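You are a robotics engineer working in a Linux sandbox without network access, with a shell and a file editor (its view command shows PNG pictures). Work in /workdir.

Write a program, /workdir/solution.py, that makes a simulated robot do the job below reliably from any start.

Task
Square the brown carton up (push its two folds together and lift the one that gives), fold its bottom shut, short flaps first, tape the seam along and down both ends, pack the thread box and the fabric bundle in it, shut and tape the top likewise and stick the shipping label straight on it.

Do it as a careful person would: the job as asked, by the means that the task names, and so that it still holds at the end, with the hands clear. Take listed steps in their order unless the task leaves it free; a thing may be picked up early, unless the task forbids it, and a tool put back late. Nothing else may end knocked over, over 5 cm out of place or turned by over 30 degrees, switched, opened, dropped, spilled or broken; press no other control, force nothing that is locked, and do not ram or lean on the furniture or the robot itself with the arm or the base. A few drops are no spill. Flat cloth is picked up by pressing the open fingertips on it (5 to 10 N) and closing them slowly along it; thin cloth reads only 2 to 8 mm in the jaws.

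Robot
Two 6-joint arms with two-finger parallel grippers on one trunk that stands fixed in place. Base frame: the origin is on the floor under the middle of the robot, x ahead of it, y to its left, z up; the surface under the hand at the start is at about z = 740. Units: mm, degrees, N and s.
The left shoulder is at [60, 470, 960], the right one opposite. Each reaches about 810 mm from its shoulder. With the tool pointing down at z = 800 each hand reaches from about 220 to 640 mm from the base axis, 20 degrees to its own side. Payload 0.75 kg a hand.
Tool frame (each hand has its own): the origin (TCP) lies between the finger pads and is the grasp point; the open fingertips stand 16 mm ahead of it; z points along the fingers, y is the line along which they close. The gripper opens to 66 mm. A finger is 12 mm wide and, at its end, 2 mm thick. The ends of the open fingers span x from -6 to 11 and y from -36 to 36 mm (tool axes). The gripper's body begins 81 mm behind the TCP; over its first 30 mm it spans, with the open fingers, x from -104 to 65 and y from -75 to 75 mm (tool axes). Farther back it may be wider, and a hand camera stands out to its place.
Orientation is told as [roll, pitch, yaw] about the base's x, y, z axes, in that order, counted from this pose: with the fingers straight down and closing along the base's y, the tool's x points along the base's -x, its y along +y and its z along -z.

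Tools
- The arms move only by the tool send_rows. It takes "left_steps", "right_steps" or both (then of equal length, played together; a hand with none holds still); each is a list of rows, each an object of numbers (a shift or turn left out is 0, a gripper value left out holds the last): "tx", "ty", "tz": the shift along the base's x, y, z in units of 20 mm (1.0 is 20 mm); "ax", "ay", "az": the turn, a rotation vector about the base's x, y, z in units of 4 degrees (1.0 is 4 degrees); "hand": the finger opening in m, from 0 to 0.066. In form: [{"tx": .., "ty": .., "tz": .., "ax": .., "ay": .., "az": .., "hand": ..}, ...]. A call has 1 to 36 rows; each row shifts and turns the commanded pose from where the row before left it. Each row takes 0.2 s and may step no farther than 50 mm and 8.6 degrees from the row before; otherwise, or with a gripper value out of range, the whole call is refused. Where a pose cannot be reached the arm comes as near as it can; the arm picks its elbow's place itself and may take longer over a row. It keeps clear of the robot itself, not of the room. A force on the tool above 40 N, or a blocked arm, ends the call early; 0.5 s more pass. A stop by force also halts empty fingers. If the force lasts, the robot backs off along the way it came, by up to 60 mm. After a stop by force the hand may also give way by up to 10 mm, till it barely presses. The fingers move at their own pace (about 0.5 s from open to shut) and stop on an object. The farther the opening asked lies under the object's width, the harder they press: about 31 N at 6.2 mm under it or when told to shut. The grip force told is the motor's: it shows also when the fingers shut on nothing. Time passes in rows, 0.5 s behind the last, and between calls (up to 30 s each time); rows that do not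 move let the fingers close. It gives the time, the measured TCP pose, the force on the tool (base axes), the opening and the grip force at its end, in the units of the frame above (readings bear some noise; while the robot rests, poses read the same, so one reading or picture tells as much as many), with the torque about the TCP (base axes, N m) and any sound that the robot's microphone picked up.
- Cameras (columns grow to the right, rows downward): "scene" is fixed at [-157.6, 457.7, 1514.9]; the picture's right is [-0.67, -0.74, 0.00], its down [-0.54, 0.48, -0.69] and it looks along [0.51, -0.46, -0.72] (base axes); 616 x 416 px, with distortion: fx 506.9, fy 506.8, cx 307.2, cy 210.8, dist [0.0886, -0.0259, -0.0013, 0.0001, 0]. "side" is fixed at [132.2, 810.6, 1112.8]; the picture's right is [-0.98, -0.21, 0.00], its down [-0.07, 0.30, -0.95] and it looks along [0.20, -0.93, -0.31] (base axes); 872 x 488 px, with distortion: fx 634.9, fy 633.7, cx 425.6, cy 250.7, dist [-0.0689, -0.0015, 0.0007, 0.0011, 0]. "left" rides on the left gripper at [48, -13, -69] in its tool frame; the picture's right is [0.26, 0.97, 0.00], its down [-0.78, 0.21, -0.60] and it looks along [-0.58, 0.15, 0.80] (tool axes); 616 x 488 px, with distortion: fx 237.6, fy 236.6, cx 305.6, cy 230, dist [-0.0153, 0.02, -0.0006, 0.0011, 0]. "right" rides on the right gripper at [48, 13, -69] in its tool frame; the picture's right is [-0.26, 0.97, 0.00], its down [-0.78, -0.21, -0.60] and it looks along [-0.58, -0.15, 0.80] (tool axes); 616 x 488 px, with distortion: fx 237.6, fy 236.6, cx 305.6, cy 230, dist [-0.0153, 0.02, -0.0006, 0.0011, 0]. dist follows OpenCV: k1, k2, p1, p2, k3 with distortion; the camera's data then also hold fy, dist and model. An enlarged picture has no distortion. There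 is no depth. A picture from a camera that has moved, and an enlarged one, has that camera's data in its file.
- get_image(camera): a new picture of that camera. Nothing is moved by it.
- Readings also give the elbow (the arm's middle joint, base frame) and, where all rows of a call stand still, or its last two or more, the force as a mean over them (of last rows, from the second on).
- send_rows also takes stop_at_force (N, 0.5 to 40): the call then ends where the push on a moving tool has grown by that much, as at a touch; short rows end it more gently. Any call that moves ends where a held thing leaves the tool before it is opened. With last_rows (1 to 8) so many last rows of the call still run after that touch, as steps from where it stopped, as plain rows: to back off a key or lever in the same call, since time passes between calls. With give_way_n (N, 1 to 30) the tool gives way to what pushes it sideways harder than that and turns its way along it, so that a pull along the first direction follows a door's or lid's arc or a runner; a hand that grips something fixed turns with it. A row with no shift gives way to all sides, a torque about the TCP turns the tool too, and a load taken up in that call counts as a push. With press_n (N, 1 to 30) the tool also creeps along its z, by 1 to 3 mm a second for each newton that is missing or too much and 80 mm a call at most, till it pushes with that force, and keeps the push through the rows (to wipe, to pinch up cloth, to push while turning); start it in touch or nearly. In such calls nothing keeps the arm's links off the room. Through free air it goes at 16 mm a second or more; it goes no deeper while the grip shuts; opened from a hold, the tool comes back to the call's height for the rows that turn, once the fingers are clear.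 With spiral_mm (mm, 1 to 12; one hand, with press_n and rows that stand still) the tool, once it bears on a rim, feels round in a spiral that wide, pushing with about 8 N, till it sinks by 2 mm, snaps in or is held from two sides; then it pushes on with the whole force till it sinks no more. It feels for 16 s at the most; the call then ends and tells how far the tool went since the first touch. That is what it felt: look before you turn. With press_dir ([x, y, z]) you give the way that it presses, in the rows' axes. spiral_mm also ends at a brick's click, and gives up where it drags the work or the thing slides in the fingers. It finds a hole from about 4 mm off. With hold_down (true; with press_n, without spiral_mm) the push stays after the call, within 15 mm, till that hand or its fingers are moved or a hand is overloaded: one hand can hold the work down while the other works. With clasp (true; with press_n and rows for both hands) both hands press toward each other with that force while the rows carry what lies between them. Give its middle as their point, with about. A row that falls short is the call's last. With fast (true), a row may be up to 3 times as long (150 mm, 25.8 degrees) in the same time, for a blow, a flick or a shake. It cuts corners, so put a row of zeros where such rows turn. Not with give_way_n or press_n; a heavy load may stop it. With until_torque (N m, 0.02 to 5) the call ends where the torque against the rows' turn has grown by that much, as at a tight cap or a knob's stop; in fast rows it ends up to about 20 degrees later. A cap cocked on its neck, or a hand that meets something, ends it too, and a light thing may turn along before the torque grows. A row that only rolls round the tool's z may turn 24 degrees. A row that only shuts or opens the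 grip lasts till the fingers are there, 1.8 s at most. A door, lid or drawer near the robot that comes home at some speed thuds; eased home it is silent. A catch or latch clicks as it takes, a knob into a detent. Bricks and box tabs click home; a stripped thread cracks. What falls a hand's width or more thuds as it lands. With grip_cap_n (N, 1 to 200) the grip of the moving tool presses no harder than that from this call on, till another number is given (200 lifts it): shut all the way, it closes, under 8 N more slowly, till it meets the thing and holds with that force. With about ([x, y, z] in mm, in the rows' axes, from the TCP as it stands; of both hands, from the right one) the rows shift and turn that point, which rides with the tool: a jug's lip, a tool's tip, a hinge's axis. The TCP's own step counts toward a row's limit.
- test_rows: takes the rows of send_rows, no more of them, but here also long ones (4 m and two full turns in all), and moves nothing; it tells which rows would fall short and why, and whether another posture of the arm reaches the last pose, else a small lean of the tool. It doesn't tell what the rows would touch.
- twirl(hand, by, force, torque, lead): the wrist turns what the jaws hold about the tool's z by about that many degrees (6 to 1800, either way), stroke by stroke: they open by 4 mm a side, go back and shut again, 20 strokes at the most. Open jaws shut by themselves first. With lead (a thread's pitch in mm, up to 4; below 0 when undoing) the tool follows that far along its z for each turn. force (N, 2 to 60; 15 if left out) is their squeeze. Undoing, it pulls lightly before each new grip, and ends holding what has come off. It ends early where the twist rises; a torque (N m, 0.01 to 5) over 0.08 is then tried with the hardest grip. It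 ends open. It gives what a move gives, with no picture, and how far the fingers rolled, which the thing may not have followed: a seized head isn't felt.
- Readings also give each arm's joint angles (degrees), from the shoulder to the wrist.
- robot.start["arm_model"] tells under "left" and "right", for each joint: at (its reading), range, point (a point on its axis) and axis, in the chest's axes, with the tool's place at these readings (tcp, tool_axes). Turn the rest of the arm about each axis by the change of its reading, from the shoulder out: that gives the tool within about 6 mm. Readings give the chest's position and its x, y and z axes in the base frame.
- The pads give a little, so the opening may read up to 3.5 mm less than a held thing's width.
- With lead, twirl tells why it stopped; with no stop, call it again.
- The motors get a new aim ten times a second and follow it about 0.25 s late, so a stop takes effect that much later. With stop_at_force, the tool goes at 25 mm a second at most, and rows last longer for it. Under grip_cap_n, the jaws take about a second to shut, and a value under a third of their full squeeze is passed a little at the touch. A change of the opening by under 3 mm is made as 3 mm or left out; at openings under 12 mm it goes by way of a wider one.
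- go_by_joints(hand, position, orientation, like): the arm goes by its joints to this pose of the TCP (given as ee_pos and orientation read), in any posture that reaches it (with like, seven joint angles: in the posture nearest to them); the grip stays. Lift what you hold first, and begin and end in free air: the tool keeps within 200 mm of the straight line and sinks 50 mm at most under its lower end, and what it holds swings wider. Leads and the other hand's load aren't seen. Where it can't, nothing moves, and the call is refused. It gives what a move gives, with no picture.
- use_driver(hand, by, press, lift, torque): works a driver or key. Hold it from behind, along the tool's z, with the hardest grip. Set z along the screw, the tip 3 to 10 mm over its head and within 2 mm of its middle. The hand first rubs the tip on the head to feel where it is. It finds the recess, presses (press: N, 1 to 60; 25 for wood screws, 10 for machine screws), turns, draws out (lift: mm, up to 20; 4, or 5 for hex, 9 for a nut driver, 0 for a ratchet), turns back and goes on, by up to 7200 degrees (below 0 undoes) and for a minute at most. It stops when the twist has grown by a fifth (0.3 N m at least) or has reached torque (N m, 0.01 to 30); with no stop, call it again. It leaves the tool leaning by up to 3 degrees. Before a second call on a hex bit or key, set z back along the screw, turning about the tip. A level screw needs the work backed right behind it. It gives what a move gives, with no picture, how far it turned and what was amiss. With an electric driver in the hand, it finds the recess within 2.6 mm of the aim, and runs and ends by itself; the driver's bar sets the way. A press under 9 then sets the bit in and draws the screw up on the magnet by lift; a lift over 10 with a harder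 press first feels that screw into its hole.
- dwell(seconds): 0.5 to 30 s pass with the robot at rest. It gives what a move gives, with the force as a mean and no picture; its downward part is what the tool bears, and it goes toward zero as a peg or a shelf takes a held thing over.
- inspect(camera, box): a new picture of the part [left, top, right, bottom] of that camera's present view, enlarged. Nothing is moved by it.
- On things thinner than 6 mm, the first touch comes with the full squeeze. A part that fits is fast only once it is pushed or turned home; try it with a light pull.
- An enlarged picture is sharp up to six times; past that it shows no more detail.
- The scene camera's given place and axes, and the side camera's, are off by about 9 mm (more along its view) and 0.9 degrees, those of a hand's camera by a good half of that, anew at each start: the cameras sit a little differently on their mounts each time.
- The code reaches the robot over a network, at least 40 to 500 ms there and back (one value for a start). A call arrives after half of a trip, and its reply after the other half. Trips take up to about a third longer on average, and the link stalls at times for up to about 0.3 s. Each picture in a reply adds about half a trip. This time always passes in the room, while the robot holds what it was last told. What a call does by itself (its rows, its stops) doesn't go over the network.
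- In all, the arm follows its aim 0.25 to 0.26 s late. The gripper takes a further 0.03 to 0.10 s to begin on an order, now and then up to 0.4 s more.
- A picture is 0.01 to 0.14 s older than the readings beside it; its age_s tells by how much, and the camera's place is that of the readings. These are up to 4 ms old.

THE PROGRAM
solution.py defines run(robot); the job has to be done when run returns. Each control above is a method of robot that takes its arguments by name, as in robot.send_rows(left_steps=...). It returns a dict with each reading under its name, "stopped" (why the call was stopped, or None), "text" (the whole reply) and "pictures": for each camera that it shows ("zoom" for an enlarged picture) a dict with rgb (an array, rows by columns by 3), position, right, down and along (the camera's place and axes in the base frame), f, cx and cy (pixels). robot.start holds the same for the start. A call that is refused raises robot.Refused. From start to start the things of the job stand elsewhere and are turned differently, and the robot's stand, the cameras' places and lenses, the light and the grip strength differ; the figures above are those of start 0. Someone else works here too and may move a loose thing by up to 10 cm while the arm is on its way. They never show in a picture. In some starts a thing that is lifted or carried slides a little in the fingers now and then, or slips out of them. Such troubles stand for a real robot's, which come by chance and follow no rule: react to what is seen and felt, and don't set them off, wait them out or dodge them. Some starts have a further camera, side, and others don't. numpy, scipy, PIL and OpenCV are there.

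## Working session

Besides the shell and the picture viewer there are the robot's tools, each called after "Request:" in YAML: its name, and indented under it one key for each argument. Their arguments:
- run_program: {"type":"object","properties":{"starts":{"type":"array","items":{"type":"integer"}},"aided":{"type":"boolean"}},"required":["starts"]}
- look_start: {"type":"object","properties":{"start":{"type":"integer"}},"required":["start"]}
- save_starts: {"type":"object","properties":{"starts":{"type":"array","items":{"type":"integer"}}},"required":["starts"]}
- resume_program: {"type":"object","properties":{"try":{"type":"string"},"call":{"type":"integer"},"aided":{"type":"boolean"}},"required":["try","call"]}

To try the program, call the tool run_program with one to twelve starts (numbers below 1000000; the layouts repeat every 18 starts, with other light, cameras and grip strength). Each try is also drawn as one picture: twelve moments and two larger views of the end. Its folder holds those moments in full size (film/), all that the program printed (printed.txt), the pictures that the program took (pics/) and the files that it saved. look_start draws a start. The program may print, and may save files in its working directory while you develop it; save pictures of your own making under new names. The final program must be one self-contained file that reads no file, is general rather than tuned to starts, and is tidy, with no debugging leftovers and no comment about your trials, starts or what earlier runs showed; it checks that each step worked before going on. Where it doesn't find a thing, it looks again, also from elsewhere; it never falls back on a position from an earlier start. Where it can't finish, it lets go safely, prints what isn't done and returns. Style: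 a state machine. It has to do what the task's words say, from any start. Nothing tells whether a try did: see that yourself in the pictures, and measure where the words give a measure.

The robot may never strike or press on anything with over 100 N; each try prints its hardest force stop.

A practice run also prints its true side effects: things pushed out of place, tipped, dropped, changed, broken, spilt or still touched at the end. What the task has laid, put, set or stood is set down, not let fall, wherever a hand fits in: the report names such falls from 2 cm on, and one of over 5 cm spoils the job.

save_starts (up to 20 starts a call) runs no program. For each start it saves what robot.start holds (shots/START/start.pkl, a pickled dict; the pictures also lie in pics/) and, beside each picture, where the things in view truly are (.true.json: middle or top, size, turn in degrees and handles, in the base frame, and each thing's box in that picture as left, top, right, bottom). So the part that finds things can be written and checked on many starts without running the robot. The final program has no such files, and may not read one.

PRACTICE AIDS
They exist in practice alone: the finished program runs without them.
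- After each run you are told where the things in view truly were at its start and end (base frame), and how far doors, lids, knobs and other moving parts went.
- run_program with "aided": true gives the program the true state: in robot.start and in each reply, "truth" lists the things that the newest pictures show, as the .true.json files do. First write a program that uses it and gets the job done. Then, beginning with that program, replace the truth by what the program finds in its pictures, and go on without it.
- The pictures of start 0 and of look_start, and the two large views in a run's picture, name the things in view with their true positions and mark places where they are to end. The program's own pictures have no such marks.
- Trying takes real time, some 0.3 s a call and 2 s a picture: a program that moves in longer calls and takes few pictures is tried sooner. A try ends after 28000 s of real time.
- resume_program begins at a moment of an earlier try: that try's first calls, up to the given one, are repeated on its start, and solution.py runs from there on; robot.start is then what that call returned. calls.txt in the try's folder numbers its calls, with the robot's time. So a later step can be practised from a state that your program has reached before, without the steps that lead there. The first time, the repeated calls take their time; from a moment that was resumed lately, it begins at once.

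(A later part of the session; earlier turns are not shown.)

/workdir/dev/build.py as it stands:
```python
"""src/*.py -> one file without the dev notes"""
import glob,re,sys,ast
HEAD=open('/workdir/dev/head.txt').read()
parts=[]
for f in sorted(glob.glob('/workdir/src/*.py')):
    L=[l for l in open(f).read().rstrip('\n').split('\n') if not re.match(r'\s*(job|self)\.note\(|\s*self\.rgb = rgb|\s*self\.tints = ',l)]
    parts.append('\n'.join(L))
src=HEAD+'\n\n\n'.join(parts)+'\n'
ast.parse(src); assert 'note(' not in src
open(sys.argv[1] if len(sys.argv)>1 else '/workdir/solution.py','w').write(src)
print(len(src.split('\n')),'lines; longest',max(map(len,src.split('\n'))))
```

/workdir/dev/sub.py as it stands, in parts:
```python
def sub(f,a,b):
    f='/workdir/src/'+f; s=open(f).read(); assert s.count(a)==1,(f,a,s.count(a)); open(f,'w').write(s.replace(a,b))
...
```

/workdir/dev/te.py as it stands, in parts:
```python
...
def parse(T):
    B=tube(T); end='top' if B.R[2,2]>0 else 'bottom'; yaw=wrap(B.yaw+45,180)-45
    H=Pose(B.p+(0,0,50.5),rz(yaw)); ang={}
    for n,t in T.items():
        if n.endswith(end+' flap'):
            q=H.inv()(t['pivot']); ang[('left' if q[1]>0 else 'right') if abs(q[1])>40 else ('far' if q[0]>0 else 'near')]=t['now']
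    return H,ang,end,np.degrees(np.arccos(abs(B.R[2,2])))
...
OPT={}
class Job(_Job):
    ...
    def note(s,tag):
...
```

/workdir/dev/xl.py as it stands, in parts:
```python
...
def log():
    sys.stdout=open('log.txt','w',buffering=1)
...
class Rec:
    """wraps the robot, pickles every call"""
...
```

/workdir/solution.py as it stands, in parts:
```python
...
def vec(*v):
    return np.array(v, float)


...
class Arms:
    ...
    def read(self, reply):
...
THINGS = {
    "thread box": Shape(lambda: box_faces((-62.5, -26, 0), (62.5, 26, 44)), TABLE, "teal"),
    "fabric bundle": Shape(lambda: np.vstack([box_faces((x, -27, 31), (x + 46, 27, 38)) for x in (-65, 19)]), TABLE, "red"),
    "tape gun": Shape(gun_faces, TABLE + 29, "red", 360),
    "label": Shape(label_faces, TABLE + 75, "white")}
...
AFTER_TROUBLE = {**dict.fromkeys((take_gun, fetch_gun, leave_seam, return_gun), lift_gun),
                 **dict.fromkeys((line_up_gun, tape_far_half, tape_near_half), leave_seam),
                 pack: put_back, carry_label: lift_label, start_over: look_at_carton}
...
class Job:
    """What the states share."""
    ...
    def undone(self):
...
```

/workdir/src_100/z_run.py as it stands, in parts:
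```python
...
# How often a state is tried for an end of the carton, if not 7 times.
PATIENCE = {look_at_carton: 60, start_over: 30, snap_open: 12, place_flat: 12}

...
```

View /tmp/a.png

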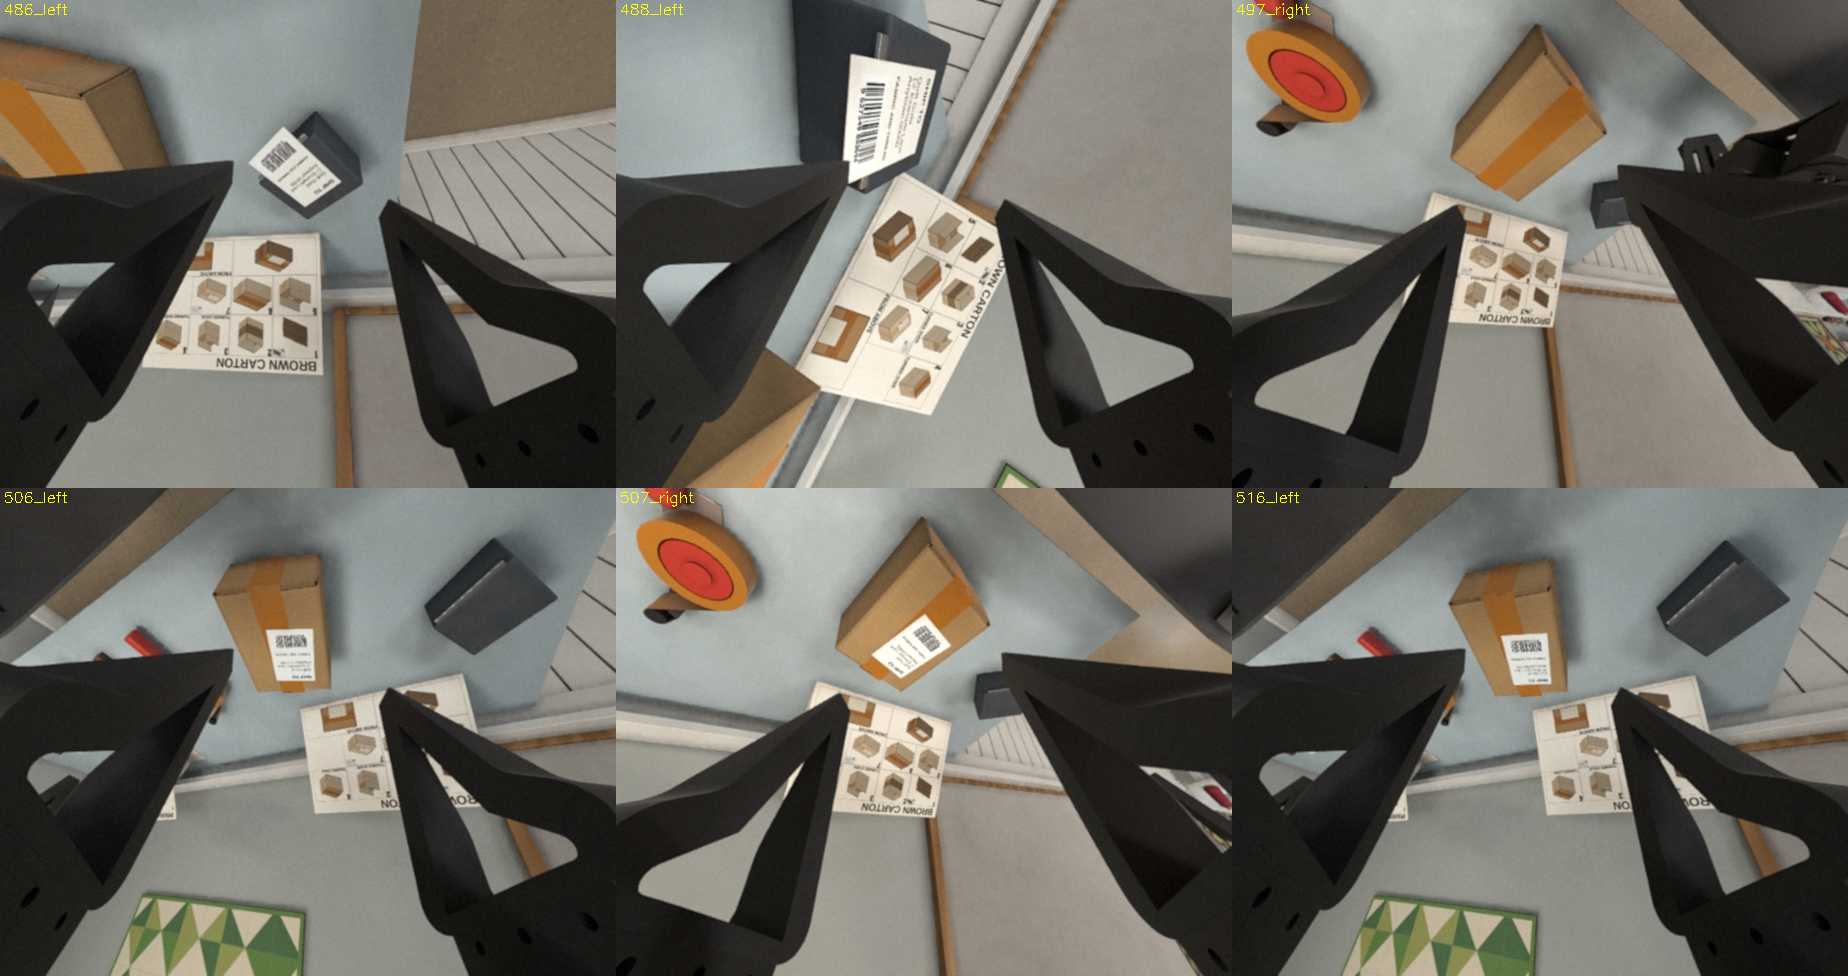

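```bash
cd /workdir; cat dev/ex.py; cat dev/te.py | head -120; ls runs/096_start200 runs/088_start30 runs/091_start2 | head -80 | tr '\n' ' '
```

```text
"""experiment helpers on top of src/"""
import sys,glob,os,pickle,time
sys.path.insert(0,'/workdir/dev')
for f in sorted(glob.glob('/workdir/src/*.py')): exec(compile(open(f).read(),f,'exec'))
import xl
from xl import Rec,log,zoom,brief
np.set_printoptions(precision=1,suppress=True,linewidth=170)
def I(v): return ' '.join(str(int(round(x))) for x in np.ravel(v))
def show(A,tag='',hands=HANDS):
    t=f"{tag}#{getattr(A.robot,'_n','')}"
    for h in hands: t+=f" | {h[0]} tip {I(A.tip(h))} lead {I(A.lead(h))} F {I(A.force[h])} g{A.opening[h]:.0f}"
    print(t)
def truth(A,tag='',cams=('side',),extra=()):
    T={}
    for c in cams:
        for t in A.robot.get_image(camera=c).get('truth',[]): T[t['name']]=t
    brief({'truth':list(T.values())},'   T '+tag)
    for n,t in T.items():
        if any(e in n for e in extra): print('     ',{k:v for k,v in t.items() if k not in('box','shut_open','moves')})
    return T
def startno(): return int(os.getcwd().split('start')[-1])
def wall(T):
    for n in('left wall','right wall'):
        if 'brown carton '+n in T: return T['brown carton '+n]['now']
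    return 180-T['brown carton back wall']['now']
def lean(h,t,x): return axes((0,-SIDE[h]*sin(t),-cos(t)),x=x)
def tube(T):
    """carton pose from truth: x along long side (left wall +), y front->back, z to the top flaps; skew"""
    g=lambda n: vec(*T['brown carton'+n]['centre']) if 'brown carton'+n in T else None
    f,b,l,r=g(''),g(' back wall'),g(' left wall'),g(' right wall')
    c=(f+b)/2 if f is not None and b is not None else (l+r)/2
    y=unit(b-f) if f is not None and b is not None else None
    x=unit(l-r) if l is not None and r is not None else unit(l-c) if l is not None else unit(c-r)
    z=unit(np.cross(x,y)); return Pose(c,axes(z,x=x))
def tb(A,tag,cams=('scene','side')):
    T={}
    for c in cams:
        for t in A.robot.get_image(camera=c).get('truth',[]): T[t['name']]=t
    s=' '.join(''.join(w[0] for w in n.replace('back','k').split()[2:])+f"={t['now']:.0f}" for n,t in sorted(T.items()) if n.startswith('brown carton') and 'now' in t and (abs(t['now'])>1.5))
    try: B=tube(T); print('   T',tag,'c',I(B.p),'x',I(100*B.R[:,0]),'z',I(100*B.R[:,2]),s); T['B']=B
    except Exception as e: print('   T',tag,s,'nopose')
    return T
def gunpose(A,T,tag=''):
    """gun pose from truth (centre, handle point) and the closing axis; returns it and the tool's pose in it"""
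    t=T.get('red tape gun')
    if t is None: print('     no gun'); return None,None
    c=vec(*t['centre']); d=c-vec(*t['handles'][0]); y=-A.at['right'].R[:,1]
    z=unit(np.cross(d,y)); R=axes(z,x=d)@rz(-heading((88,17))); G=Pose(c,R); H=G.inv()@A.at['right']
    print('     gun',tag,'roller',I(G(ROLLER)),'x',I(100*R[:,0]),'z',I(100*R[:,2]),'tilt',t['tilt'],'tcp in gun',I(H.p),'alpha',I(heading((-H.R[2,2],H.R[0,2]))),'twist',I(np.degrees(np.arcsin(H.R[0,1]))))
    return G,H
exec(compile(open('/workdir/dev/te.py').read(),'te.py','exec'))
"""dev wrappers: logging eyes/job, state snapshots for resuming"""
import traceback,json
def parse(T):
    B=tube(T); end='top' if B.R[2,2]>0 else 'bottom'; yaw=wrap(B.yaw+45,180)-45
    H=Pose(B.p+(0,0,50.5),rz(yaw)); ang={}
    for n,t in T.items():
        if n.endswith(end+' flap'):
            q=H.inv()(t['pivot']); ang[('left' if q[1]>0 else 'right') if abs(q[1])>40 else ('far' if q[0]>0 else 'near')]=t['now']
    return H,ang,end,np.degrees(np.arccos(abs(B.R[2,2])))
def true_tube(T):
    if 'brown carton' in T: t=T['brown carton']; return vec(*t['centre'][:2],t['yaw']+90,wall(T))
    a,b=[vec(*T['brown carton front %s flap'%e]['centre']) for e in('bottom','top')]; return vec(*((a+b)/2)[:2],heading(b-a),wall(T))
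def true_box(T):
    H,ang,end,tilt=parse(T); return vec(*H.p[:2],H.yaw,wall(T),*[ang.get(k,999) for k in FLAPS]),end,tilt
TNAMES={'thread box':'thread box','label':'shipping label','fabric bundle':'fabric bundle','tape gun':'red tape gun'}
def truthline(T,name,stance):
    try:
        if name!='carton': t=T[TNAMES[name]]; return I(t['centre'][:2])+' '+I(t['yaw']+90*(name=='label'))
        if stance=='lying': return I(true_tube(T))
        if stance=='tipped': B=tube(T); return I(B.p)+' z '+I(100*B.R[:,2])
        v,end,tilt=true_box(T); return I(v).replace('999','?')+(f' tilt {tilt:.0f} z {parse(T)[0].p[2]:.0f}' if tilt>1.5 else '')
    except Exception: return ''
def true_roller(T):
    try:
        t=T['red tape gun']; B=parse(T)[0]; d=B.R.T@(vec(*t['centre'])-vec(*t['handles'][0])); c=B.inv()(t['centre'])
        psi=np.degrees(np.arctan2(-d[0],-d[2]))+10.4; side=np.degrees(np.arcsin(d[1]/np.linalg.norm(d)))
        return I(c+rx(side)@ry(psi)@NOSE_DOWN@ROLLER-(0,0,CARD))+f' psi {psi:.0f} side {side:.0f} box {I(B.p)} {B.yaw:.0f}'
    except Exception: return ''
_Eyes,_Job=Eyes,Job
class Stop(Exception): pass
class Tap:
    def __init__(s,robot): s.r=robot; s.pics={}; s.T={}
    def get_image(s,camera):
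        o=s.r.get_image(camera=camera); s.pics[camera]=o['pictures'][camera]
        for t in o.get('truth',[]): s.T[t['name']]=t
        return o
class Eyes(_Eyes):
    state=''; n=0
    def __init__(s,robot,arms): _Eyes.__init__(s,Tap(robot),arms)
    def save(s,tag):
        t=s.robot; T=t.T
        if t.pics:
            with open('looks.pkl','ab') as f: pickle.dump(dict(tag=tag,state=s.state,n=t.r._n,pics=t.pics,at={h:(p.p,p.R) for h,p in s.arms.reading.items()},joints=dict(s.arms.joints),opening=dict(s.arms.opening),truth=T,cal=(s.calibration.errors,s.calibration.root,{h:list(v) for h,v in s.calibration.seats.items()}),seen={k:(skey(f.shape),f.values) for k,f in s.seen.items()}),f)
            s.n+=1
        t.pics={}; t.T={}; return T
    def views_from(s,*a):
        if s.save('missed'): print('   (no find)')
        return _Eyes.views_from(s,*a)
    def accept(s,name,fit):
        n=s.n; T=s.save(name); r=_Eyes.accept(s,name,fit); k=skey(fit.shape)
        print(f'   L{n} {k[:6]} {I(fit.values)} f{fit.found:.2f}/{fit.sought:.0f} | T',truthline(T,name,k)); return r
    def again(s,name,hands):
        r=_Eyes.again(s,name,hands)
        if not r: print(f'   L{s.n} NOT SEEN AGAIN',truthline(s.save('lost'),name,skey(s.seen[name].shape)))
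        return r
    def gun_hold(s):
        try: H=_Eyes.gun_hold(s)
        finally: n=s.n; T=s.save('gun_hold')
        t=T.get('red tape gun'); G=s.arms.at['right']@H.inv()
        print(f'   L{n} gun alpha',I(heading((-H.R[2,2],H.R[0,2]))),'tcp',I(H.p),'centre',I(G.p),'| T',t and t['centre']); return H
    def gun_error(s,box,gun):
        er=_Eyes.gun_error(s,box,gun); n=s.n; T=s.save('gun_error')
        print(f'   L{n} roller est',I(box.inv()(gun(ROLLER))-(0,0,CARD)),'err',er is not None and I(er),'| T',true_roller(T)); return er
    def ends_taped(s):
        r=_Eyes.ends_taped(s); n=s.n; s.save('far'); print(f'   L{n} ends',r); return r
    def snap(s,tag,hands=HANDS):
        for h in hands: s.robot.get_image(h)
        print(f'   L{s.n} snap',tag); return s.save(tag)
def skey(shape): return next(k for k,v in {**STANCES,**THINGS,'stuck':STUCK_LABEL,'fallen':FALLEN_LABEL}.items() if v is shape)
def _plain(o):
    if isinstance(o,Pose): return ('POSE',o.p,o.R,o.push)
    if isinstance(o,dict): return {k:_plain(v) for k,v in o.items()}
    if isinstance(o,tuple): return tuple(_plain(v) for v in o)
    return o
def _posed(o):
    if isinstance(o,tuple) and len(o)==4 and isinstance(o[0],str) and o[0]=='POSE': return Pose(*o[1:])
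    if isinstance(o,dict): return {k:_posed(v) for k,v in o.items()}
    if isinstance(o,tuple): return tuple(_posed(v) for v in o)
    return o
OPT={}
class Job(_Job):
    def __init__(s,robot):
        _Job.__init__(s,robot); s.first=None
        if robot.start['t']>1: s.restore(robot)
    def snapshot(s,state):
        a,e=s.arms,s.eyes
        d=dict(t=a.reply['t'],n=s.robot._n,state=state.__name__,pos={h:a.reading[h].p for h in HANDS},job={k:v for k,v in s.__dict__.items() if k not in('robot','arms','eyes','first','roller')},aim=a.aim,obstacle=a.obstacle,
               drives={h:d.__dict__ for h,d in a.drives.items()},cal=e.calibration.__dict__,seen={k:(skey(f.shape),f.values) for k,f in e.seen.items()})
        with open('states.pkl','ab') as f: pickle.dump(_plain(d),f)
    def restore(s,robot):
        f=open(f"/workdir/runs/{OPT['resume'][0]}/states.pkl",'rb'); L=[]
        while True:
            try: L.append(pickle.load(f))
            except EOFError: break
        d=_posed([x for x in L if x['n']==OPT['resume'][1]][-1]); a,e=s.arms,s.eyes
        s.__dict__.update(d['job']); a.obstacle=d['obstacle']; e.calibration.__dict__.update(d['cal'])
        for h in HANDS: a.drives[h].__dict__.update(d['drives'][h])
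        a.read(robot.start); a.aim=d['aim']; s.first=globals()[OPT.get('first',d['state'])]
        for k,(key,v) in d['seen'].items(): e.seen[k]=type('F',(),dict(shape={**STANCES,**THINGS,'fallen':FALLEN_LABEL}[key],values=v,views=[],cameras=[]))()
        print('restored',d['state'],'off',[I(a.reading[h].p-d['pos'][h]) for h in HANDS])
    def note(s,tag):
        if callable(tag):
            s.eyes.state=tag.__name__; s.snapshot(tag)
            print('==',tag.__name__,'#',s.robot._n,'t',I(s.arms.reply['t']))
            if (tag.__name__,s.end) in OPT.get('until',()) or s.retries>=OPT.get('limit',9) and tag not in(look_at_carton,start_over) or s.arms.reply['t']>OPT.get('seconds',1e9): raise Stop()
            return
        if s.eyes.state in('line_up_gun','tape_far_half','tape_near_half') and s.roller.lag is not None:
            print(f'  {tag}#{s.robot._n} lag',I(s.roller.lag),'Fl',I(s.arms.force['left']),'Fr',I(s.arms.force['right']),'| T',true_roller({t['name']:t for t in s.arms.reply.get('truth',[])}),*s.arms.sounds)
        else: show(s.arms,'  '+tag)
        if tag in OPT.get('snaps',()) or tag=='trouble':
            T=s.eyes.snap(tag)
            if T and 'carton' in s.eyes.seen: print('      T',truthline(T,'carton',skey(s.eyes.seen['carton'].shape)))
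        if tag in OPT.get('shots',()) or tag=='trouble': zoom(s.robot,'scene',(410,-40,860),430)
_run=run
def go(robot,**kw):
    log(); robot=Rec(robot); OPT.update(kw)
    try:
        if 'resume' in kw:
            src=open('/workdir/src/z_run.py').read(); src=src[src.index('def run('):].replace('def run(','def run2(').replace('    while state ','    state = job.first\n    while state ')
            exec(src,globals()); run2(robot)
runs/088_start30: calls.pkl calls.txt film film.png log.txt looks.pkl pics printed.txt solution.py states.pkl  runs/091_start2: calls.pkl calls.txt film film.png log.txt looks.pkl pics printed.txt solution.py  runs/096_start200: calls.pkl calls.txt film film.png log.txt looks.pkl pics printed.txt solution.py 
```

```bash
cd /workdir; cat src/b_arms.py
```

```text
# ---------------------------------------------------------------- arms

TIP = 16.0        # fingertips ahead of the TCP
WIDE = 66.0       # widest opening
FOREARM, WRIST = 300.0, 199.7
UPPER_ARM = vec(60, 0, 300)
LINK_TO_TOOL = np.array([[0, 0, 1.0], [0, 1, 0], [-1, 0, 0]])
STIFFNESS = vec(145, 210, 430, 55, 60, 22)  # N m per radian
JOINT_RANGE = np.array([[-175, 175], [-104, 70], [2, 178], [-175, 175], [-105, 126], [-175, 175.0]])

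HAND_OUTLINE = np.vstack([block(*part) for part in (
    ((-28, -75, -106), (25, 75, -84)), ((-25, -28, -210), (25, 28, -150)), ((-104, -22, -128), (-62, 22, -81)),
    ((44, -22, -84), (65, 22, -64)), ((-14, -60, -45), (18, 60, -45)), ((-5, -36, 0), (5, 36, TIP)))])
HAND_BALLS = np.array([(0, 0, -10), (0, 45, -92), (0, -45, -92), (-75, 0, -105), (40, 0, -80), (0, 0, -170)])
BALL = 37.0           # the radius of these balls, which fill the hand
CLUTTER = TABLE + 80  # all that lies about is lower than this


class Trouble(Exception):
    """A step did not come out as it should."""


def shoulder(hand):
    return vec(60, 470 * SIDE[hand], 960)


def links(hand, q):
    """Axes of the upper arm, the forearm and the hand at the joint angles q."""
    s = -SIDE[hand]
    upper = rz(s * q[0]) @ ry(q[1])
    fore = upper @ ry(q[2] - 90)
    return upper, fore, fore @ rx(s * q[3]) @ ry(q[4]) @ rx(s * q[5])


def forward(hand, q):
    """Tool pose at the joint angles q."""
    upper, fore, link = links(hand, q)
    p = shoulder(hand) + upper @ UPPER_ARM + fore[:, 0] * FOREARM + link[:, 0] * WRIST
    return Pose(p, link @ LINK_TO_TOOL)


def inverse(hand, pose):
    """Joint angles for a tool pose (elbow up, wrist bent forward), or None out of reach."""
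    s = -SIDE[hand]
    link = pose.R @ LINK_TO_TOOL.T
    wrist = pose.p - WRIST * link[:, 0] - shoulder(hand)
    out, span, upper = np.hypot(*wrist[:2]), np.linalg.norm(wrist), np.linalg.norm(UPPER_ARM)
    bend = (upper ** 2 + span ** 2 - FOREARM ** 2) / (2 * upper * span)
    if abs(bend) > 1:
        return None
    rise = np.degrees(np.arctan2(wrist[2], out) + np.arccos(bend))
    lean = 90 - rise - np.degrees(np.arctan2(UPPER_ARM[0], UPPER_ARM[2]))
    pitch = -heading((out - upper * cos(rise), wrist[2] - upper * sin(rise)))
    m = (rz(heading(wrist)) @ ry(pitch)).T @ link
    return vec(s * heading(wrist), lean, pitch - lean + 90, s * heading((-m[2, 0], m[1, 0])),
               np.degrees(np.arccos(np.clip(m[0, 0], -1, 1))), s * heading((m[0, 2], m[0, 1])))


def skew(hand, q, offsets):
    """Where the tool is, seen from where it is read, if the joints truly stand by these offsets beyond q."""
    return forward(hand, q).inv() @ forward(hand, q + offsets)


def ease(hand, pose):
    """Degrees to spare at the tightest joint, a stretched arm and a straight wrist included."""
    q = inverse(hand, pose)
    if q is None:
        return -90.0
    return float(min((q - JOINT_RANGE[:, 0]).min(), (JOINT_RANGE[:, 1] - q).min(), q[4] - 8, q[2] - 18))


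def easiest(hand, way, holds, enough=15.0):
    """The first of the holds with which the hand follows a thing's way with ease, else the best."""
    return max(holds, key=lambda hold: min(enough, *(ease(hand, pose @ hold) for pose in way)))


def slack(hand, q, trend):
    """By how much the soft joints must be told beyond q: their sag, and their friction along the trend."""
    upper, fore, link = links(hand, np.r_[0, q[1:]])
    load = (upper @ UPPER_ARM)[0] / 300 + 0.55 * fore[0, 0] + 0.15 * link[0, 0]
    sag = vec(0, -1.32 * load, -0.3 * fore[0, 0], 0, 0, 0)
    return sag + 0.9 * trend * vec(0.17, 0.42 + 0.67 * abs(load), 0.42, 0.24, 0.28, 0.17)


def strain(hand, q, push):
    """By how much the joints must be told beyond q for the tool to give a push."""
    s = -SIDE[hand]
    upper, fore, link = links(hand, q)
    from_wrist = WRIST * link[:, 0]
    from_elbow = from_wrist + FOREARM * fore[:, 0]
    levers = [from_elbow + upper @ UPPER_ARM] * 2 + [from_elbow] + [from_wrist] * 3
    hinges = [s * EZ, upper[:, 1], upper[:, 1], s * fore[:, 0], (fore @ rx(s * q[3]))[:, 1], s * link[:, 0]]
    torques = np.sum(hinges * (np.cross(levers, push[:3]) + push[3:]), axis=1) / 1000
    return np.degrees(torques / STIFFNESS)


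def tool(point, R, at=(0, 0, TIP)):
    """The tool pose with axes R that has its own point `at` (the fingertips' middle) at `point`."""
    return Pose(np.asarray(point, float) - R @ np.asarray(at, float), R)


def leaning(toward, angle, camera):
    """Tool axes, fingers down, with the wrist leaning toward one side and the camera on another."""
    return axes(-unit(toward) * sin(angle) - EZ * cos(angle), x=camera)


def line(start, goal, count):
    return [start.toward(goal, (i + 1) / count) for i in range(count)]


def rows_for(start, goal, step=25.0, spin=6.0):
    distance, angle = start.gap(goal)
    return int(np.ceil(max(distance / step, angle / spin, np.linalg.norm((goal.push - start.push)[:3]) / 2.5)))


def sweep(hand, start, goal):
    """The poses from start to goal with the joints turning evenly; None if either is out of reach."""
    a, b = inverse(hand, start), inverse(hand, goal)
    if a is None or b is None:
        return None
    probe = [forward(hand, a + (b - a) * i / 12) for i in range(13)]
    gaps = np.array([p.gap(q) for p, q in zip(probe, probe[1:])]).max(0) * 12
    count = 1 + int(max(gaps[0] / 38, gaps[1] / 7.5))
    return [forward(hand, a + (b - a) * (i + 1) / count) for i in range(count)]


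def room_between(paths):
    """The least gap between the hands on two paths that are played together."""
    rows = range(max(map(len, paths.values())))
    a, b = (np.array([path[min(i, len(path) - 1)](HAND_BALLS) for i in rows]) for path in paths.values())
    return np.linalg.norm(a[:, :, None] - b[:, None], axis=3).min() - 2 * BALL


class Drive:
    """Turns the poses wanted of one hand into the poses that it has to be told."""

    def __init__(self, hand):
        self.hand = hand
        self.weight, self.weight_at, self.offsets = 0.0, np.zeros(3), np.zeros(6)
        self.told = self.bias = self.give = self.q = self.trend = None

    def restart(self, reading):
        self.told, self.bias, self.give = reading, Pose(), Pose()
        self.q, self.trend = inverse(self.hand, reading), np.zeros(6)

    def follow(self, pose):
        q = inverse(self.hand, pose)
        if q is not None:
            q = q - self.offsets
            strained = q + strain(self.hand, q, pose.push + pose.pushing(self.weight * EZ, pose(self.weight_at)).push)
            change = wrap(strained - (strained if self.q is None else self.q))
            moved = np.abs(change) > 0.2
            self.trend = np.where(moved, np.sign(change), self.trend)
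            self.q = strained - np.where(moved, 0, change)
            told = strained + slack(self.hand, q, self.trend)
            self.give = pose.inv() @ forward(self.hand, told)
        led = pose @ self.give
        return Pose(led.p + self.bias.p, led.R @ self.bias.R)

    def learn(self, pose):
        """The hand, free of touch, has come to this pose for what it was told."""
        self.q, self.bias = None, Pose()
        plain = self.follow(pose)
        self.bias = Pose(self.told.p - plain.p, plain.R.T @ self.told.R)


class Arms:
    """Moves both arms; keeps where the hands are (at) and the poses last wanted (aim)."""

    def __init__(self, robot):
        self.robot = robot
        self.reading, self.at, self.force, self.opening, self.joints = {}, {}, {}, {}, {}
        self.drives = {h: Drive(h) for h in HANDS}
        self.sounds = []
        self.obstacle = Pose(), np.zeros(3)  # the carton: its place on the table, and how far it reaches from there
        self.read(robot.start)
        self.aim = dict(self.at)
        for h, drive in self.drives.items():
            drive.restart(self.reading[h])
            drive.told = drive.follow(self.at[h])

    def read(self, reply):
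        self.reply = reply
        self.sounds += str(reply.get("heard") or "").replace(",", " ").split()
        for hand in HANDS:
            angles = Rotation.from_euler("xyz", reply[hand + "_orientation"], degrees=True)
            self.reading[hand] = Pose(reply[hand + "_ee_pos"], angles.as_matrix() @ DOWN)
            self.force[hand] = vec(*reply[hand + "_ft_force"])
            self.opening[hand] = reply[hand + "_grip_width"]
            self.joints[hand] = np.delete(reply[hand + "_joint angles"], 2)
            self.at[hand] = self.reading[hand] @ skew(hand, self.joints[hand], self.drives[hand].offsets)

    def correct(self, hand, offsets):
        """From now on the joints are taken to stand by these offsets beyond their readings. Nothing moves."""
        drive, aim = self.drives[hand], self.aim[hand]
        change = skew(hand, self.joints[hand] + drive.offsets, offsets - drive.offsets)
        drive.offsets, self.at[hand] = offsets, self.at[hand] @ change
        self.aim[hand] = Pose((aim @ change).p, aim.R @ change.R, aim.push)

    def tip(self, hand):
        return self.at[hand]((0, 0, TIP))

    def lead(self, hand):
        """How far the wanted place lies from the one that is read."""
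        return self.aim[hand].p - self.at[hand].p

    def carry(self, hand, weight, at=(0, 0, 0)):
        """From now on the hand bears this weight at this point of its own."""
        self.drives[hand].weight, self.drives[hand].weight_at = weight, np.asarray(at, float)

    def play(self, paths, grips=None, **options):
        """Runs a row or more for each pose of the paths. Returns whether all rows ran."""
        grips = grips or {}
        rows = {h: [] for h in paths}
        longest = max(map(len, paths.values()))
        for poses in zip(*(path + path[-1:] * (longest - len(path)) for path in paths.values())):
            legs = {h: (self.drives[h].told, self.drives[h].follow(p)) for h, p in zip(paths, poses)}
            parts = 1 + int(max(max(d / 49, a / 8.4) for d, a in (a.gap(b) for a, b in legs.values())))
            for h, (before, after) in legs.items():
                step = np.r_[(after.p - before.p) / 20, turn_of(after.R @ before.R.T) / 4] / parts
                row = dict(zip(("tx", "ty", "tz", "ax", "ay", "az"), step.tolist()))
                if h in grips:
                    row["hand"] = float(np.clip(grips[h], 0, WIDE)) / 1000
                rows[h] += [row] * parts
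                self.drives[h].told = after
        self.aim.update({h: path[-1] for h, path in paths.items()})
        for first in range(0, len(next(iter(rows.values()))), 36):
            self.read(self.robot.send_rows(**{h + "_steps": r[first:first + 36] for h, r in rows.items()}, **options))
            if self.reply["stopped"] or any("out of reach" in key for key in self.reply):
                self.aim = dict(self.at)
                for h in HANDS:
                    self.drives[h].restart(self.reading[h])
                if "left the tool" in (self.reply["stopped"] or ""):
                    raise Trouble("a thing slipped out of the fingers")
                return False
        return True

    def move(self, goals, step=25.0, spin=6.0, rows=1, grips=None, **options):
        """Takes the hands together, on straight lines, through their poses (one or a list each)."""
        goals = {h: g if isinstance(g, list) else [g] for h, g in goals.items()}
        paths = {h: [self.aim[h]] for h in goals}
        for leg in zip(*goals.values()):
            count = max(rows, *(rows_for(paths[h][-1], goal, step, spin) for h, goal in zip(goals, leg)))
            for h, goal in zip(goals, leg):
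                paths[h] += line(paths[h][-1], goal, count)
        return self.play({h: p[1:] for h, p in paths.items()}, grips, **options)

    def shift(self, shifts, **options):
        return self.move({h: self.aim[h].shifted(v) for h, v in shifts.items()}, **options)

    def grip(self, grips, rows=4, **options):
        return self.move({h: self.aim[h] for h in grips}, rows=rows, grips=grips, **options)

    def swing(self, goals, grips=None):
        """Takes the hands through free air with their joints turning evenly."""
        paths = {h: sweep(h, self.aim[h], goal) for h, goal in goals.items()}
        return self.play(paths, grips) if all(paths.values()) else self.move(goals, grips=grips)

    def room_from_carton(self, poses):
        """How near a hand comes to the carton at these poses."""
        place, reach = self.obstacle
        beyond = np.abs(place.inv()(np.vstack([pose(HAND_OUTLINE) for pose in poses]))) - reach
        return np.min(np.linalg.norm(np.maximum(beyond, 0), axis=1) + np.minimum(beyond.max(axis=1), 0))

    def clearance(self, poses):
        """How near a hand comes, at these poses, to the carton or to what lies about."""
        return min(self.room_from_carton(poses), *(pose(HAND_OUTLINE)[:, 2].min() - CLUTTER for pose in poses))

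    def route(self, hand, goal, margin):
        """A way to the goal: straight up, across and straight down, no higher than it has to be."""
        start, best = Pose(self.aim[hand].p, self.aim[hand].R), None
        for up, down in sorted(product(range(0, 201, 40), repeat=2), key=sum):
            high, over = start.shifted(up * EZ), goal.shifted(down * EZ)
            across = sweep(hand, high, over)
            if across and min(ease(hand, high) if up else 1, ease(hand, over) if down else 1) > 0:
                room = self.clearance([high] + across)
                if best is None or room > best[0] + 2:
                    best = room, line(start, high, up // 20) + across + [over] + line(over, goal, down // 20)
                if room > margin:
                    break
        if best is None:
            raise Trouble("the %s hand cannot get there" % hand)
        return best[1]

    def travel(self, goals, grips=None, margin=20.0):
        """Takes the hands to free places, clear of the carton and of each other, and settles them there."""
        for _ in range(3):
            paths = {h: self.route(h, goal, margin) for h, goal in goals.items()}
            if len(paths) > 1:
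                timings = [{**paths, h: [self.aim[h]] * wait + paths[h]} for wait in (0, 4, 8, 16) for h in HANDS]
                paths = max(timings, key=lambda timing: min(round(room_between(timing)), 35))
            if self.play(paths, grips):
                return self.settle(goals)
            self.shift({h: 25 * EZ for h in goals})
            self.settle(goals)
        raise Trouble("the way is blocked")

    def settle(self, hands, within=3.0):
        """In free air: learns what is left of the joints' give and corrects for it."""
        goals = {h: self.aim[h] for h in hands}
        for _ in range(2):
            off = {h: g for h, g in goals.items() if max(g.gap(self.at[h]) * vec(1, 2.5)) > within}
            for h in off:
                self.drives[h].learn(self.at[h])
                self.aim[h] = self.at[h]
            if not off or not self.move(off, rows=2, step=12):
                return

    def feel(self, ways, reach, step=3.0):
        """Steps each hand along its way till it stays behind, and aims it there. Returns whether all did."""
        ways = dict(ways)
        for _ in range(int(reach / step)):
            before = dict(self.at)
            if not self.shift({h: step * way for h, way in ways.items()}):
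                return False
            for h, way in list(ways.items()):
                if (self.at[h].p - before[h].p) @ way < 0.45 * step and self.lead(h) @ way > 0.6 * step:
                    self.aim[h] = self.aim[h].shifted(-(self.lead(h) @ way) * way)
                    del ways[h]
            if not ways:
                return True
        return False
```

```bash
cd /workdir; grep -n "def next_when_standing" -A32 src/g_shut.py; cat > dev/bundle_driver.py <<'E'
exec(open('/workdir/dev/ex.py').read())
def run(robot):
    log(); robot=Rec(robot)
    Job.restore=lambda s,r:None; Job.snapshot=lambda s,x:None
    OPT.update(shots=('let go',))
    job=Job(robot)
    job.stances,job.end,job.sealed,job.packed=("top",),"top",{"bottom"},{"thread box"}
    job.splayed={"bottom"}
    job.strip_sounded_right={"bottom":True}
    job.eyes.seen["fabric bundle"]=type('F',(),dict(shape=THINGS["fabric bundle"],values=vec(650,-484,5),views=[],cameras=[]))()
    state=look_at_carton; n=0
    try:
        while state and n<12 and len(job.packed)<2:
            n+=1; job.note(state)
            try: state=state(job)
            except (Trouble, robot.Refused, ValueError) as t:
                print(state.__name__,t); job.note('trouble'); state=AFTER_TROUBLE.get(state,start_over)
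        print(job.undone())
    except Exception: print(traceback.format_exc()[-1200:])
E
cp dev/bundle_driver.py solution.py
```

```text
13:def next_when_standing(job):
14-    """The state that follows for a standing carton, by how far its upper end is shut."""
15-    long, short = [job.flaps[h] for h in HANDS], [job.flaps["near"], job.flaps["far"]]
16-    if job.gun_home:
17-        return fetch_gun
18-    along = job.eyes.seam_taped() if job.end in job.strip_sounded_right else 0
19-    if job.end not in job.sealed and along > 0.9 and job.strip_sounded_right[job.end] and job.eyes.ends_taped():
20-        job.sealed.add(job.end)
21-    if job.end in job.sealed:
22-        return turn_over if job.end == "bottom" else next_when_sealed(job)
23-    if along > 0.25 or min(long) > 38:
24-        return hold_shut if in_gun_reach(job.box) else shift_carton
25-    if max(long) > 22:
26-        return fold_long_flaps
27-    if job.end not in job.splayed or max(long) > -4 or astray(job.box, 40, 13):
28-        return place_carton
29-    if job.end == "top" and still_to_pack(job):
30-        return pack
31-    return fold_long_flaps if min(short) > 62 else fold_short_flaps
32-
33-
34-def long_flap_pinch(hand, angle):
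35-    """A hand's hold on the upper edge of the long flap on its side."""
36-    x, tilt = {"left": (-35, 35), "right": (20, 0)}[hand]
37-    upright = Pose((x, SIDE[hand] * (HALF[1] + CARD / 2), 57), axes((sin(tilt), 0, -cos(tilt)), x=-EX))
38-    return flap(hand, angle) @ flap(hand, 0).inv() @ upright
39-
40-
41-def place_carton(job):
42-    """Carries the open carton to the work place by its long flaps and bends them out of the way."""
43-    arms = job.arms
44-    splay = {"left": -10, "right": -14}
45-    holds = {h: long_flap_pinch(h, min(splay[h], job.flaps[h])) for h in HANDS}
```

Request:
resume_program:
  try: "100_start255"
  call: 330

```text
start 255: the program ran to its end; ended at 713 s after 57 calls; force stops 0; side effects: none; picture: runs/101_start255/film.png
truly, at the start (base frame, mm): brown carton middle [362.0, -12.0, 742.0], turned -86.0 degrees; thread box middle [416.0, 289.0, 762.0], turned -97.0 degrees; brown carton inside top [318.0, -15.0, 818.0], turned -86.0 degrees; fabric bundle middle [650.0, -484.0, 759.0], turned 5.0 degrees; shipping label middle [605.0, 284.0, 815.0], turned -114.0 degrees; brown carton left wall middle [360.0, 18.0, 748.0], turned to 2.0 degrees (shut 90.0, open 0.0); brown carton left top flap middle [445.0, 23.0, 748.0], turned to 0.0 degrees (shut 90.0, open 0.0); brown carton left bottom flap middle [275.0, 13.0, 748.0], turned to 0.0 degrees (shut 90.0, open 0.0); brown carton front top flap middle [451.0, -6.0, 742.0], turned to 0.0 degrees (shut 90.0, open 0.0); brown carton back bottom flap middle [283.0, -167.0, 751.0], turned to 0.0 degrees (shut 90.0, open 0.0); brown carton back wall middle [372.0, -162.0, 751.0], turned to 178.0 degrees (shut 90.0, open 0.0); brown carton front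 bottom flap middle [273.0, -18.0, 742.0], turned to 0.0 degrees (shut 90.0, open 0.0); brown carton right bottom flap middle [289.0, -197.0, 744.0], turned to -0.0 degrees (shut 90.0, open 0.0); label feeder middle [629.0, 273.0, 777.0], turned -114.0 degrees; brown carton back top flap middle [460.0, -156.0, 751.0], turned to 0.0 degrees (shut 90.0, open 0.0); red tape gun middle [473.0, -332.0, 769.0], turned -14.0 degrees
truly, at the end (base frame, mm): brown carton middle [379.0, -108.0, 792.0], turned 157.0 degrees; thread box middle [392.0, -81.0, 769.0], turned -21.0 degrees; brown carton inside top [409.0, -37.0, 748.0], turned 157.0 degrees; fabric bundle middle [426.0, 1.0, 766.0], turned -23.0 degrees; shipping label middle [605.0, 284.0, 815.0], turned -114.0 degrees; brown carton front top flap middle [371.0, -126.0, 875.0], turned to -32.5 degrees (shut 90.0, open 0.0); brown carton right top flap middle [314.0, 4.0, 877.0], turned to 0.6 degrees (shut 90.0, open 0.0); brown carton back top flap middle [451.0, 45.0, 878.0], turned to -23.3 degrees (shut 90.0, open 0.0); brown carton left top flap middle [510.0, -80.0, 877.0], turned to 0.0 degrees (shut 90.0, open 0.0); brown carton right wall middle [314.0, 4.0, 792.0], turned to 92.3 degrees (shut 90.0, open 0.0); brown carton back wall middle [445.0, 31.0, 792.0], turned to 87.7 degrees (shut 90.0, open 0.0); brown carton right bottom flap middle [348.0, -13.0, 745.0], turned to 89.8 degrees (shut 90.0, open 0.0); brown carton front bottom flap middle [394.0, -72.0, 742.0], turned to 90.1 degrees (shut 90.0, open 0.0); brown carton left wall middle [510.0, -80.0, 792.0], turned to 92.3 degrees (shut 90.0, open 0.0); brown carton back bottom flap middle [430.0, -4.0, 742.0], turned to 90.0 degrees (shut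 90.0, open 0.0); brown carton left bottom flap middle [476.0, -64.0, 745.0], turned to 89.8 degrees (shut 90.0, open 0.0)
truly, parts that move: brown carton left wall turns from 90 (shut) to 0 (open) degrees: 2 at the start, 2 to 135 on the way, 92.3 at the end; brown carton left top flap turns from 90 (shut) to 0 (open) degrees: 0 at the start, 0 to 0 on the way, 0 at the end; brown carton left bottom flap turns from 90 (shut) to 0 (open) degrees: 0 at the start, -17.3 to 134.2 on the way, 89.8 at the end; brown carton front top flap turns from 90 (shut) to 0 (open) degrees: 0 at the start, -70.9 to 4.8 on the way, -32.5 at the end; brown carton back bottom flap turns from 90 (shut) to 0 (open) degrees: 0 at the start, -48.9 to 90.3 on the way, 90 at the end; brown carton back wall turns from 90 (shut) to 0 (open) degrees: 178 at the start, 45 to 178 on the way, 87.7 at the end; brown carton front bottom flap turns from 90 (shut) to 0 (open) degrees: 0 at the start, -71.7 to 90.3 on the way, 90.1 at the end; brown carton right bottom flap turns from 90 (shut) to 0 (open) degrees: -0 at the start, -17.8 to 139.8 on the way, 89.8 at the end
```

```bash
cd /workdir; cat runs/101_start255/log.txt | cut -c1-200
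```

```text
== look_at_carton # 0 t 613
   L0 top 418 -43 -25 87 -21 -33 0 -2 f0.94/218 | T 
== place_carton # 5 t 616
   L1 top 418 -43 -23 87 -24 -33 2 -2 f0.80/196 | T 
  approached#10 | l tip 433 55 951 lead -1 0 -2 F 11 -10 0 g66 | r tip 399 -142 942 lead 0 -1 1 F -9 -4 -1 g66
  pinched#12 | l tip 429 50 887 lead 1 2 -2 F -6 5 1 g3 | r tip 400 -142 878 lead -1 0 0 F 1 -1 7 g2
  carried#13 | l tip 428 51 887 lead 2 2 -5 F 0 -1 10 g3 | r tip 399 -140 878 lead -1 -1 -3 F 1 -2 9 g2
  bent#15 | l tip 438 68 874 lead -1 1 -7 F 2 -1 8 g3 | r tip 394 -153 858 lead -2 -2 -6 F -1 -2 12 g2
== look_at_carton # 18 t 646
   L2 top 417 -38 -24 87 -23 -34 0 -2 f0.93/210 | T 
== pack # 22 t 650
   L3 fabric 720 -518 4 f0.80/80 | T 
== draw_nearer # 25 t 658
   L4 fabric 723 -518 4 f0.83/147 | T 
  approached#28 | l tip 279 103 1122 lead 0 -1 -6 F 2 -3 0 g66 | r tip 694 -523 828 lead -1 3 -1 F -19 2 1 g66
  gripped#30 | l tip 279 103 1123 lead 0 -2 -7 F 2 -4 0 g66 | r tip 694 -522 756 lead -1 2 1 F 0 0 5 g53
== pack # 33 t 674
   L5 fabric 638 -514 6 f0.88/150 | T 
   L6 fabric 639 -513 6 f0.85/152 | T 
  approached#38 | l tip 278 103 1124 lead 1 -2 -8 F 1 -4 0 g66 | r tip 642 -515 828 lead -2 2 0 F -16 1 1 g66
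  gripped#40 | l tip 278 103 1125 lead 1 -2 -9 F 2 -3 0 g66 | r tip 641 -516 757 lead -1 2 0 F -1 -1 6 g53
   L7 top 416 -39 -24 88 -24 -34 0 0 f0.90/107 | T 
  carried#46 | l tip 281 103 1117 lead -1 -1 -1 F 2 -3 -3 g66 | r tip 412 -41 963 lead -1 0 1 F 14 17 1 g53
  in#48 | l tip 281 103 1118 lead 0 -1 -2 F 2 -3 -1 g66 | r tip 430 -2 782 lead -2 -1 -2 F 2 1 4 g53
  let go#49 | l tip 280 103 1119 lead 0 -1 -2 F 2 -4 0 g66 | r tip 430 -2 782 lead -2 -1 -2 F 2 3 8 g63
== look_at_carton # 52 t 707
   L8 top 414 -41 -24 88 -24 -34 0 -2 f0.94/212 | T 
['the top is not shut and taped', 'the label is not stuck on']
```

```bash
cd /workdir; python3 - <<'E'
import sys; sys.path.insert(0,'dev')
from sub import sub
sub('z_run.py','snap_open: 12, place_flat: 12}','snap_open: 12, place_flat: 12, pack: 12}')
E
python3 dev/build.py; python3 dev/lint.py 2>&1 | tail; python3 -c "
import ast;ast.parse(open('/workdir/solution.py').read())"; diff good_100.py solution.py
```

```text
2091 lines; longest 125
never read: ['_', '__call__', '__init__', '__matmul__', 'run', 'score']
candidates unused {'score'}
undefined: ['trouble']
long: []
589c589
<     "fabric bundle": Shape(lambda: np.vstack([box_faces((x, -27, 31), (x + 46, 27, 38)) for x in (-65, 19)]), TABLE, "red"),
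---
>     "fabric bundle": Shape(lambda: np.vstack([box_faces((x, -27, 31), (x + 46, 27, 38)) for x in (-65, 19)]), TABLE, "rose"),
667a668
>                         "rose": ramp(2 * redness - warmth, 0.2, 0.45) * ramp(redness, 0.35, 0.55),
879a881,894
> def single_out(shape, view, middle, reach):
>     """A good fit of the shape, or None. A patch of its colour that fits badly is something else, and is passed over."""
>     for _ in range(4):
>         fit, like = search([shape], [view], middle, reach), view.colours[shape.colour]
>         if fit.found > 0.62:
>             return fit
>         patches = cv2.connectedComponents((like > 0.2).astype(np.uint8))[1]
>         covered = patches[view.paint(fit.cameras[0].inv()(shape.faces(fit.values))) * patches > 0]
>         if not len(covered):
>             break
>         like[patches == np.bincount(covered).argmax()] = 0
>     return None
> 
> 
949c964
<         for _ in range(8):
---
>         for _ in range(12):
957,963c972,981
<             if ease(hand, vantage(target, SIDE[hand] * azimuth, 60, distance)) > 0:
<                 fit = search([shape], self.views_from([hand], target, azimuth, 60, distance), target, 150 if near else 300)
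<                 if fit.found > 0.62 and fit.in_sight() > 0.7:
<                     pose = self.accept(name, fit)
<                     if near or not closely or np.linalg.norm(pose.p - target) < 60:
<                         return pose
<                     places.insert(0, (pose.p, None, 330))
---
>             if ease(hand, vantage(target, SIDE[hand] * azimuth, 60, distance)) <= 0:
>                 continue
>             fit = single_out(shape, self.views_from([hand], target, azimuth, 60, distance)[0], target, 170 if near else 320)
>             if fit:
>                 place = shape.pose(fit.values).p
>                 central = np.linalg.norm(place - target) < 60
>                 if fit.in_sight() > 0.7:
>                     self.accept(name, fit)
>                     if near or central or not closely:
>                         return self.pose(name)
964a983,984
>                 if not (near and central):
>                     places.insert(0, (place, None, 330))
991c1011
<         return pixels > 60
---
>         return pixels > 200
1991c2011
< PATIENCE = {look_at_carton: 60, start_over: 30, snap_open: 12, place_flat: 12}
---
> PATIENCE = {look_at_carton: 60, start_over: 30, snap_open: 12, place_flat: 12, pack: 12}
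```

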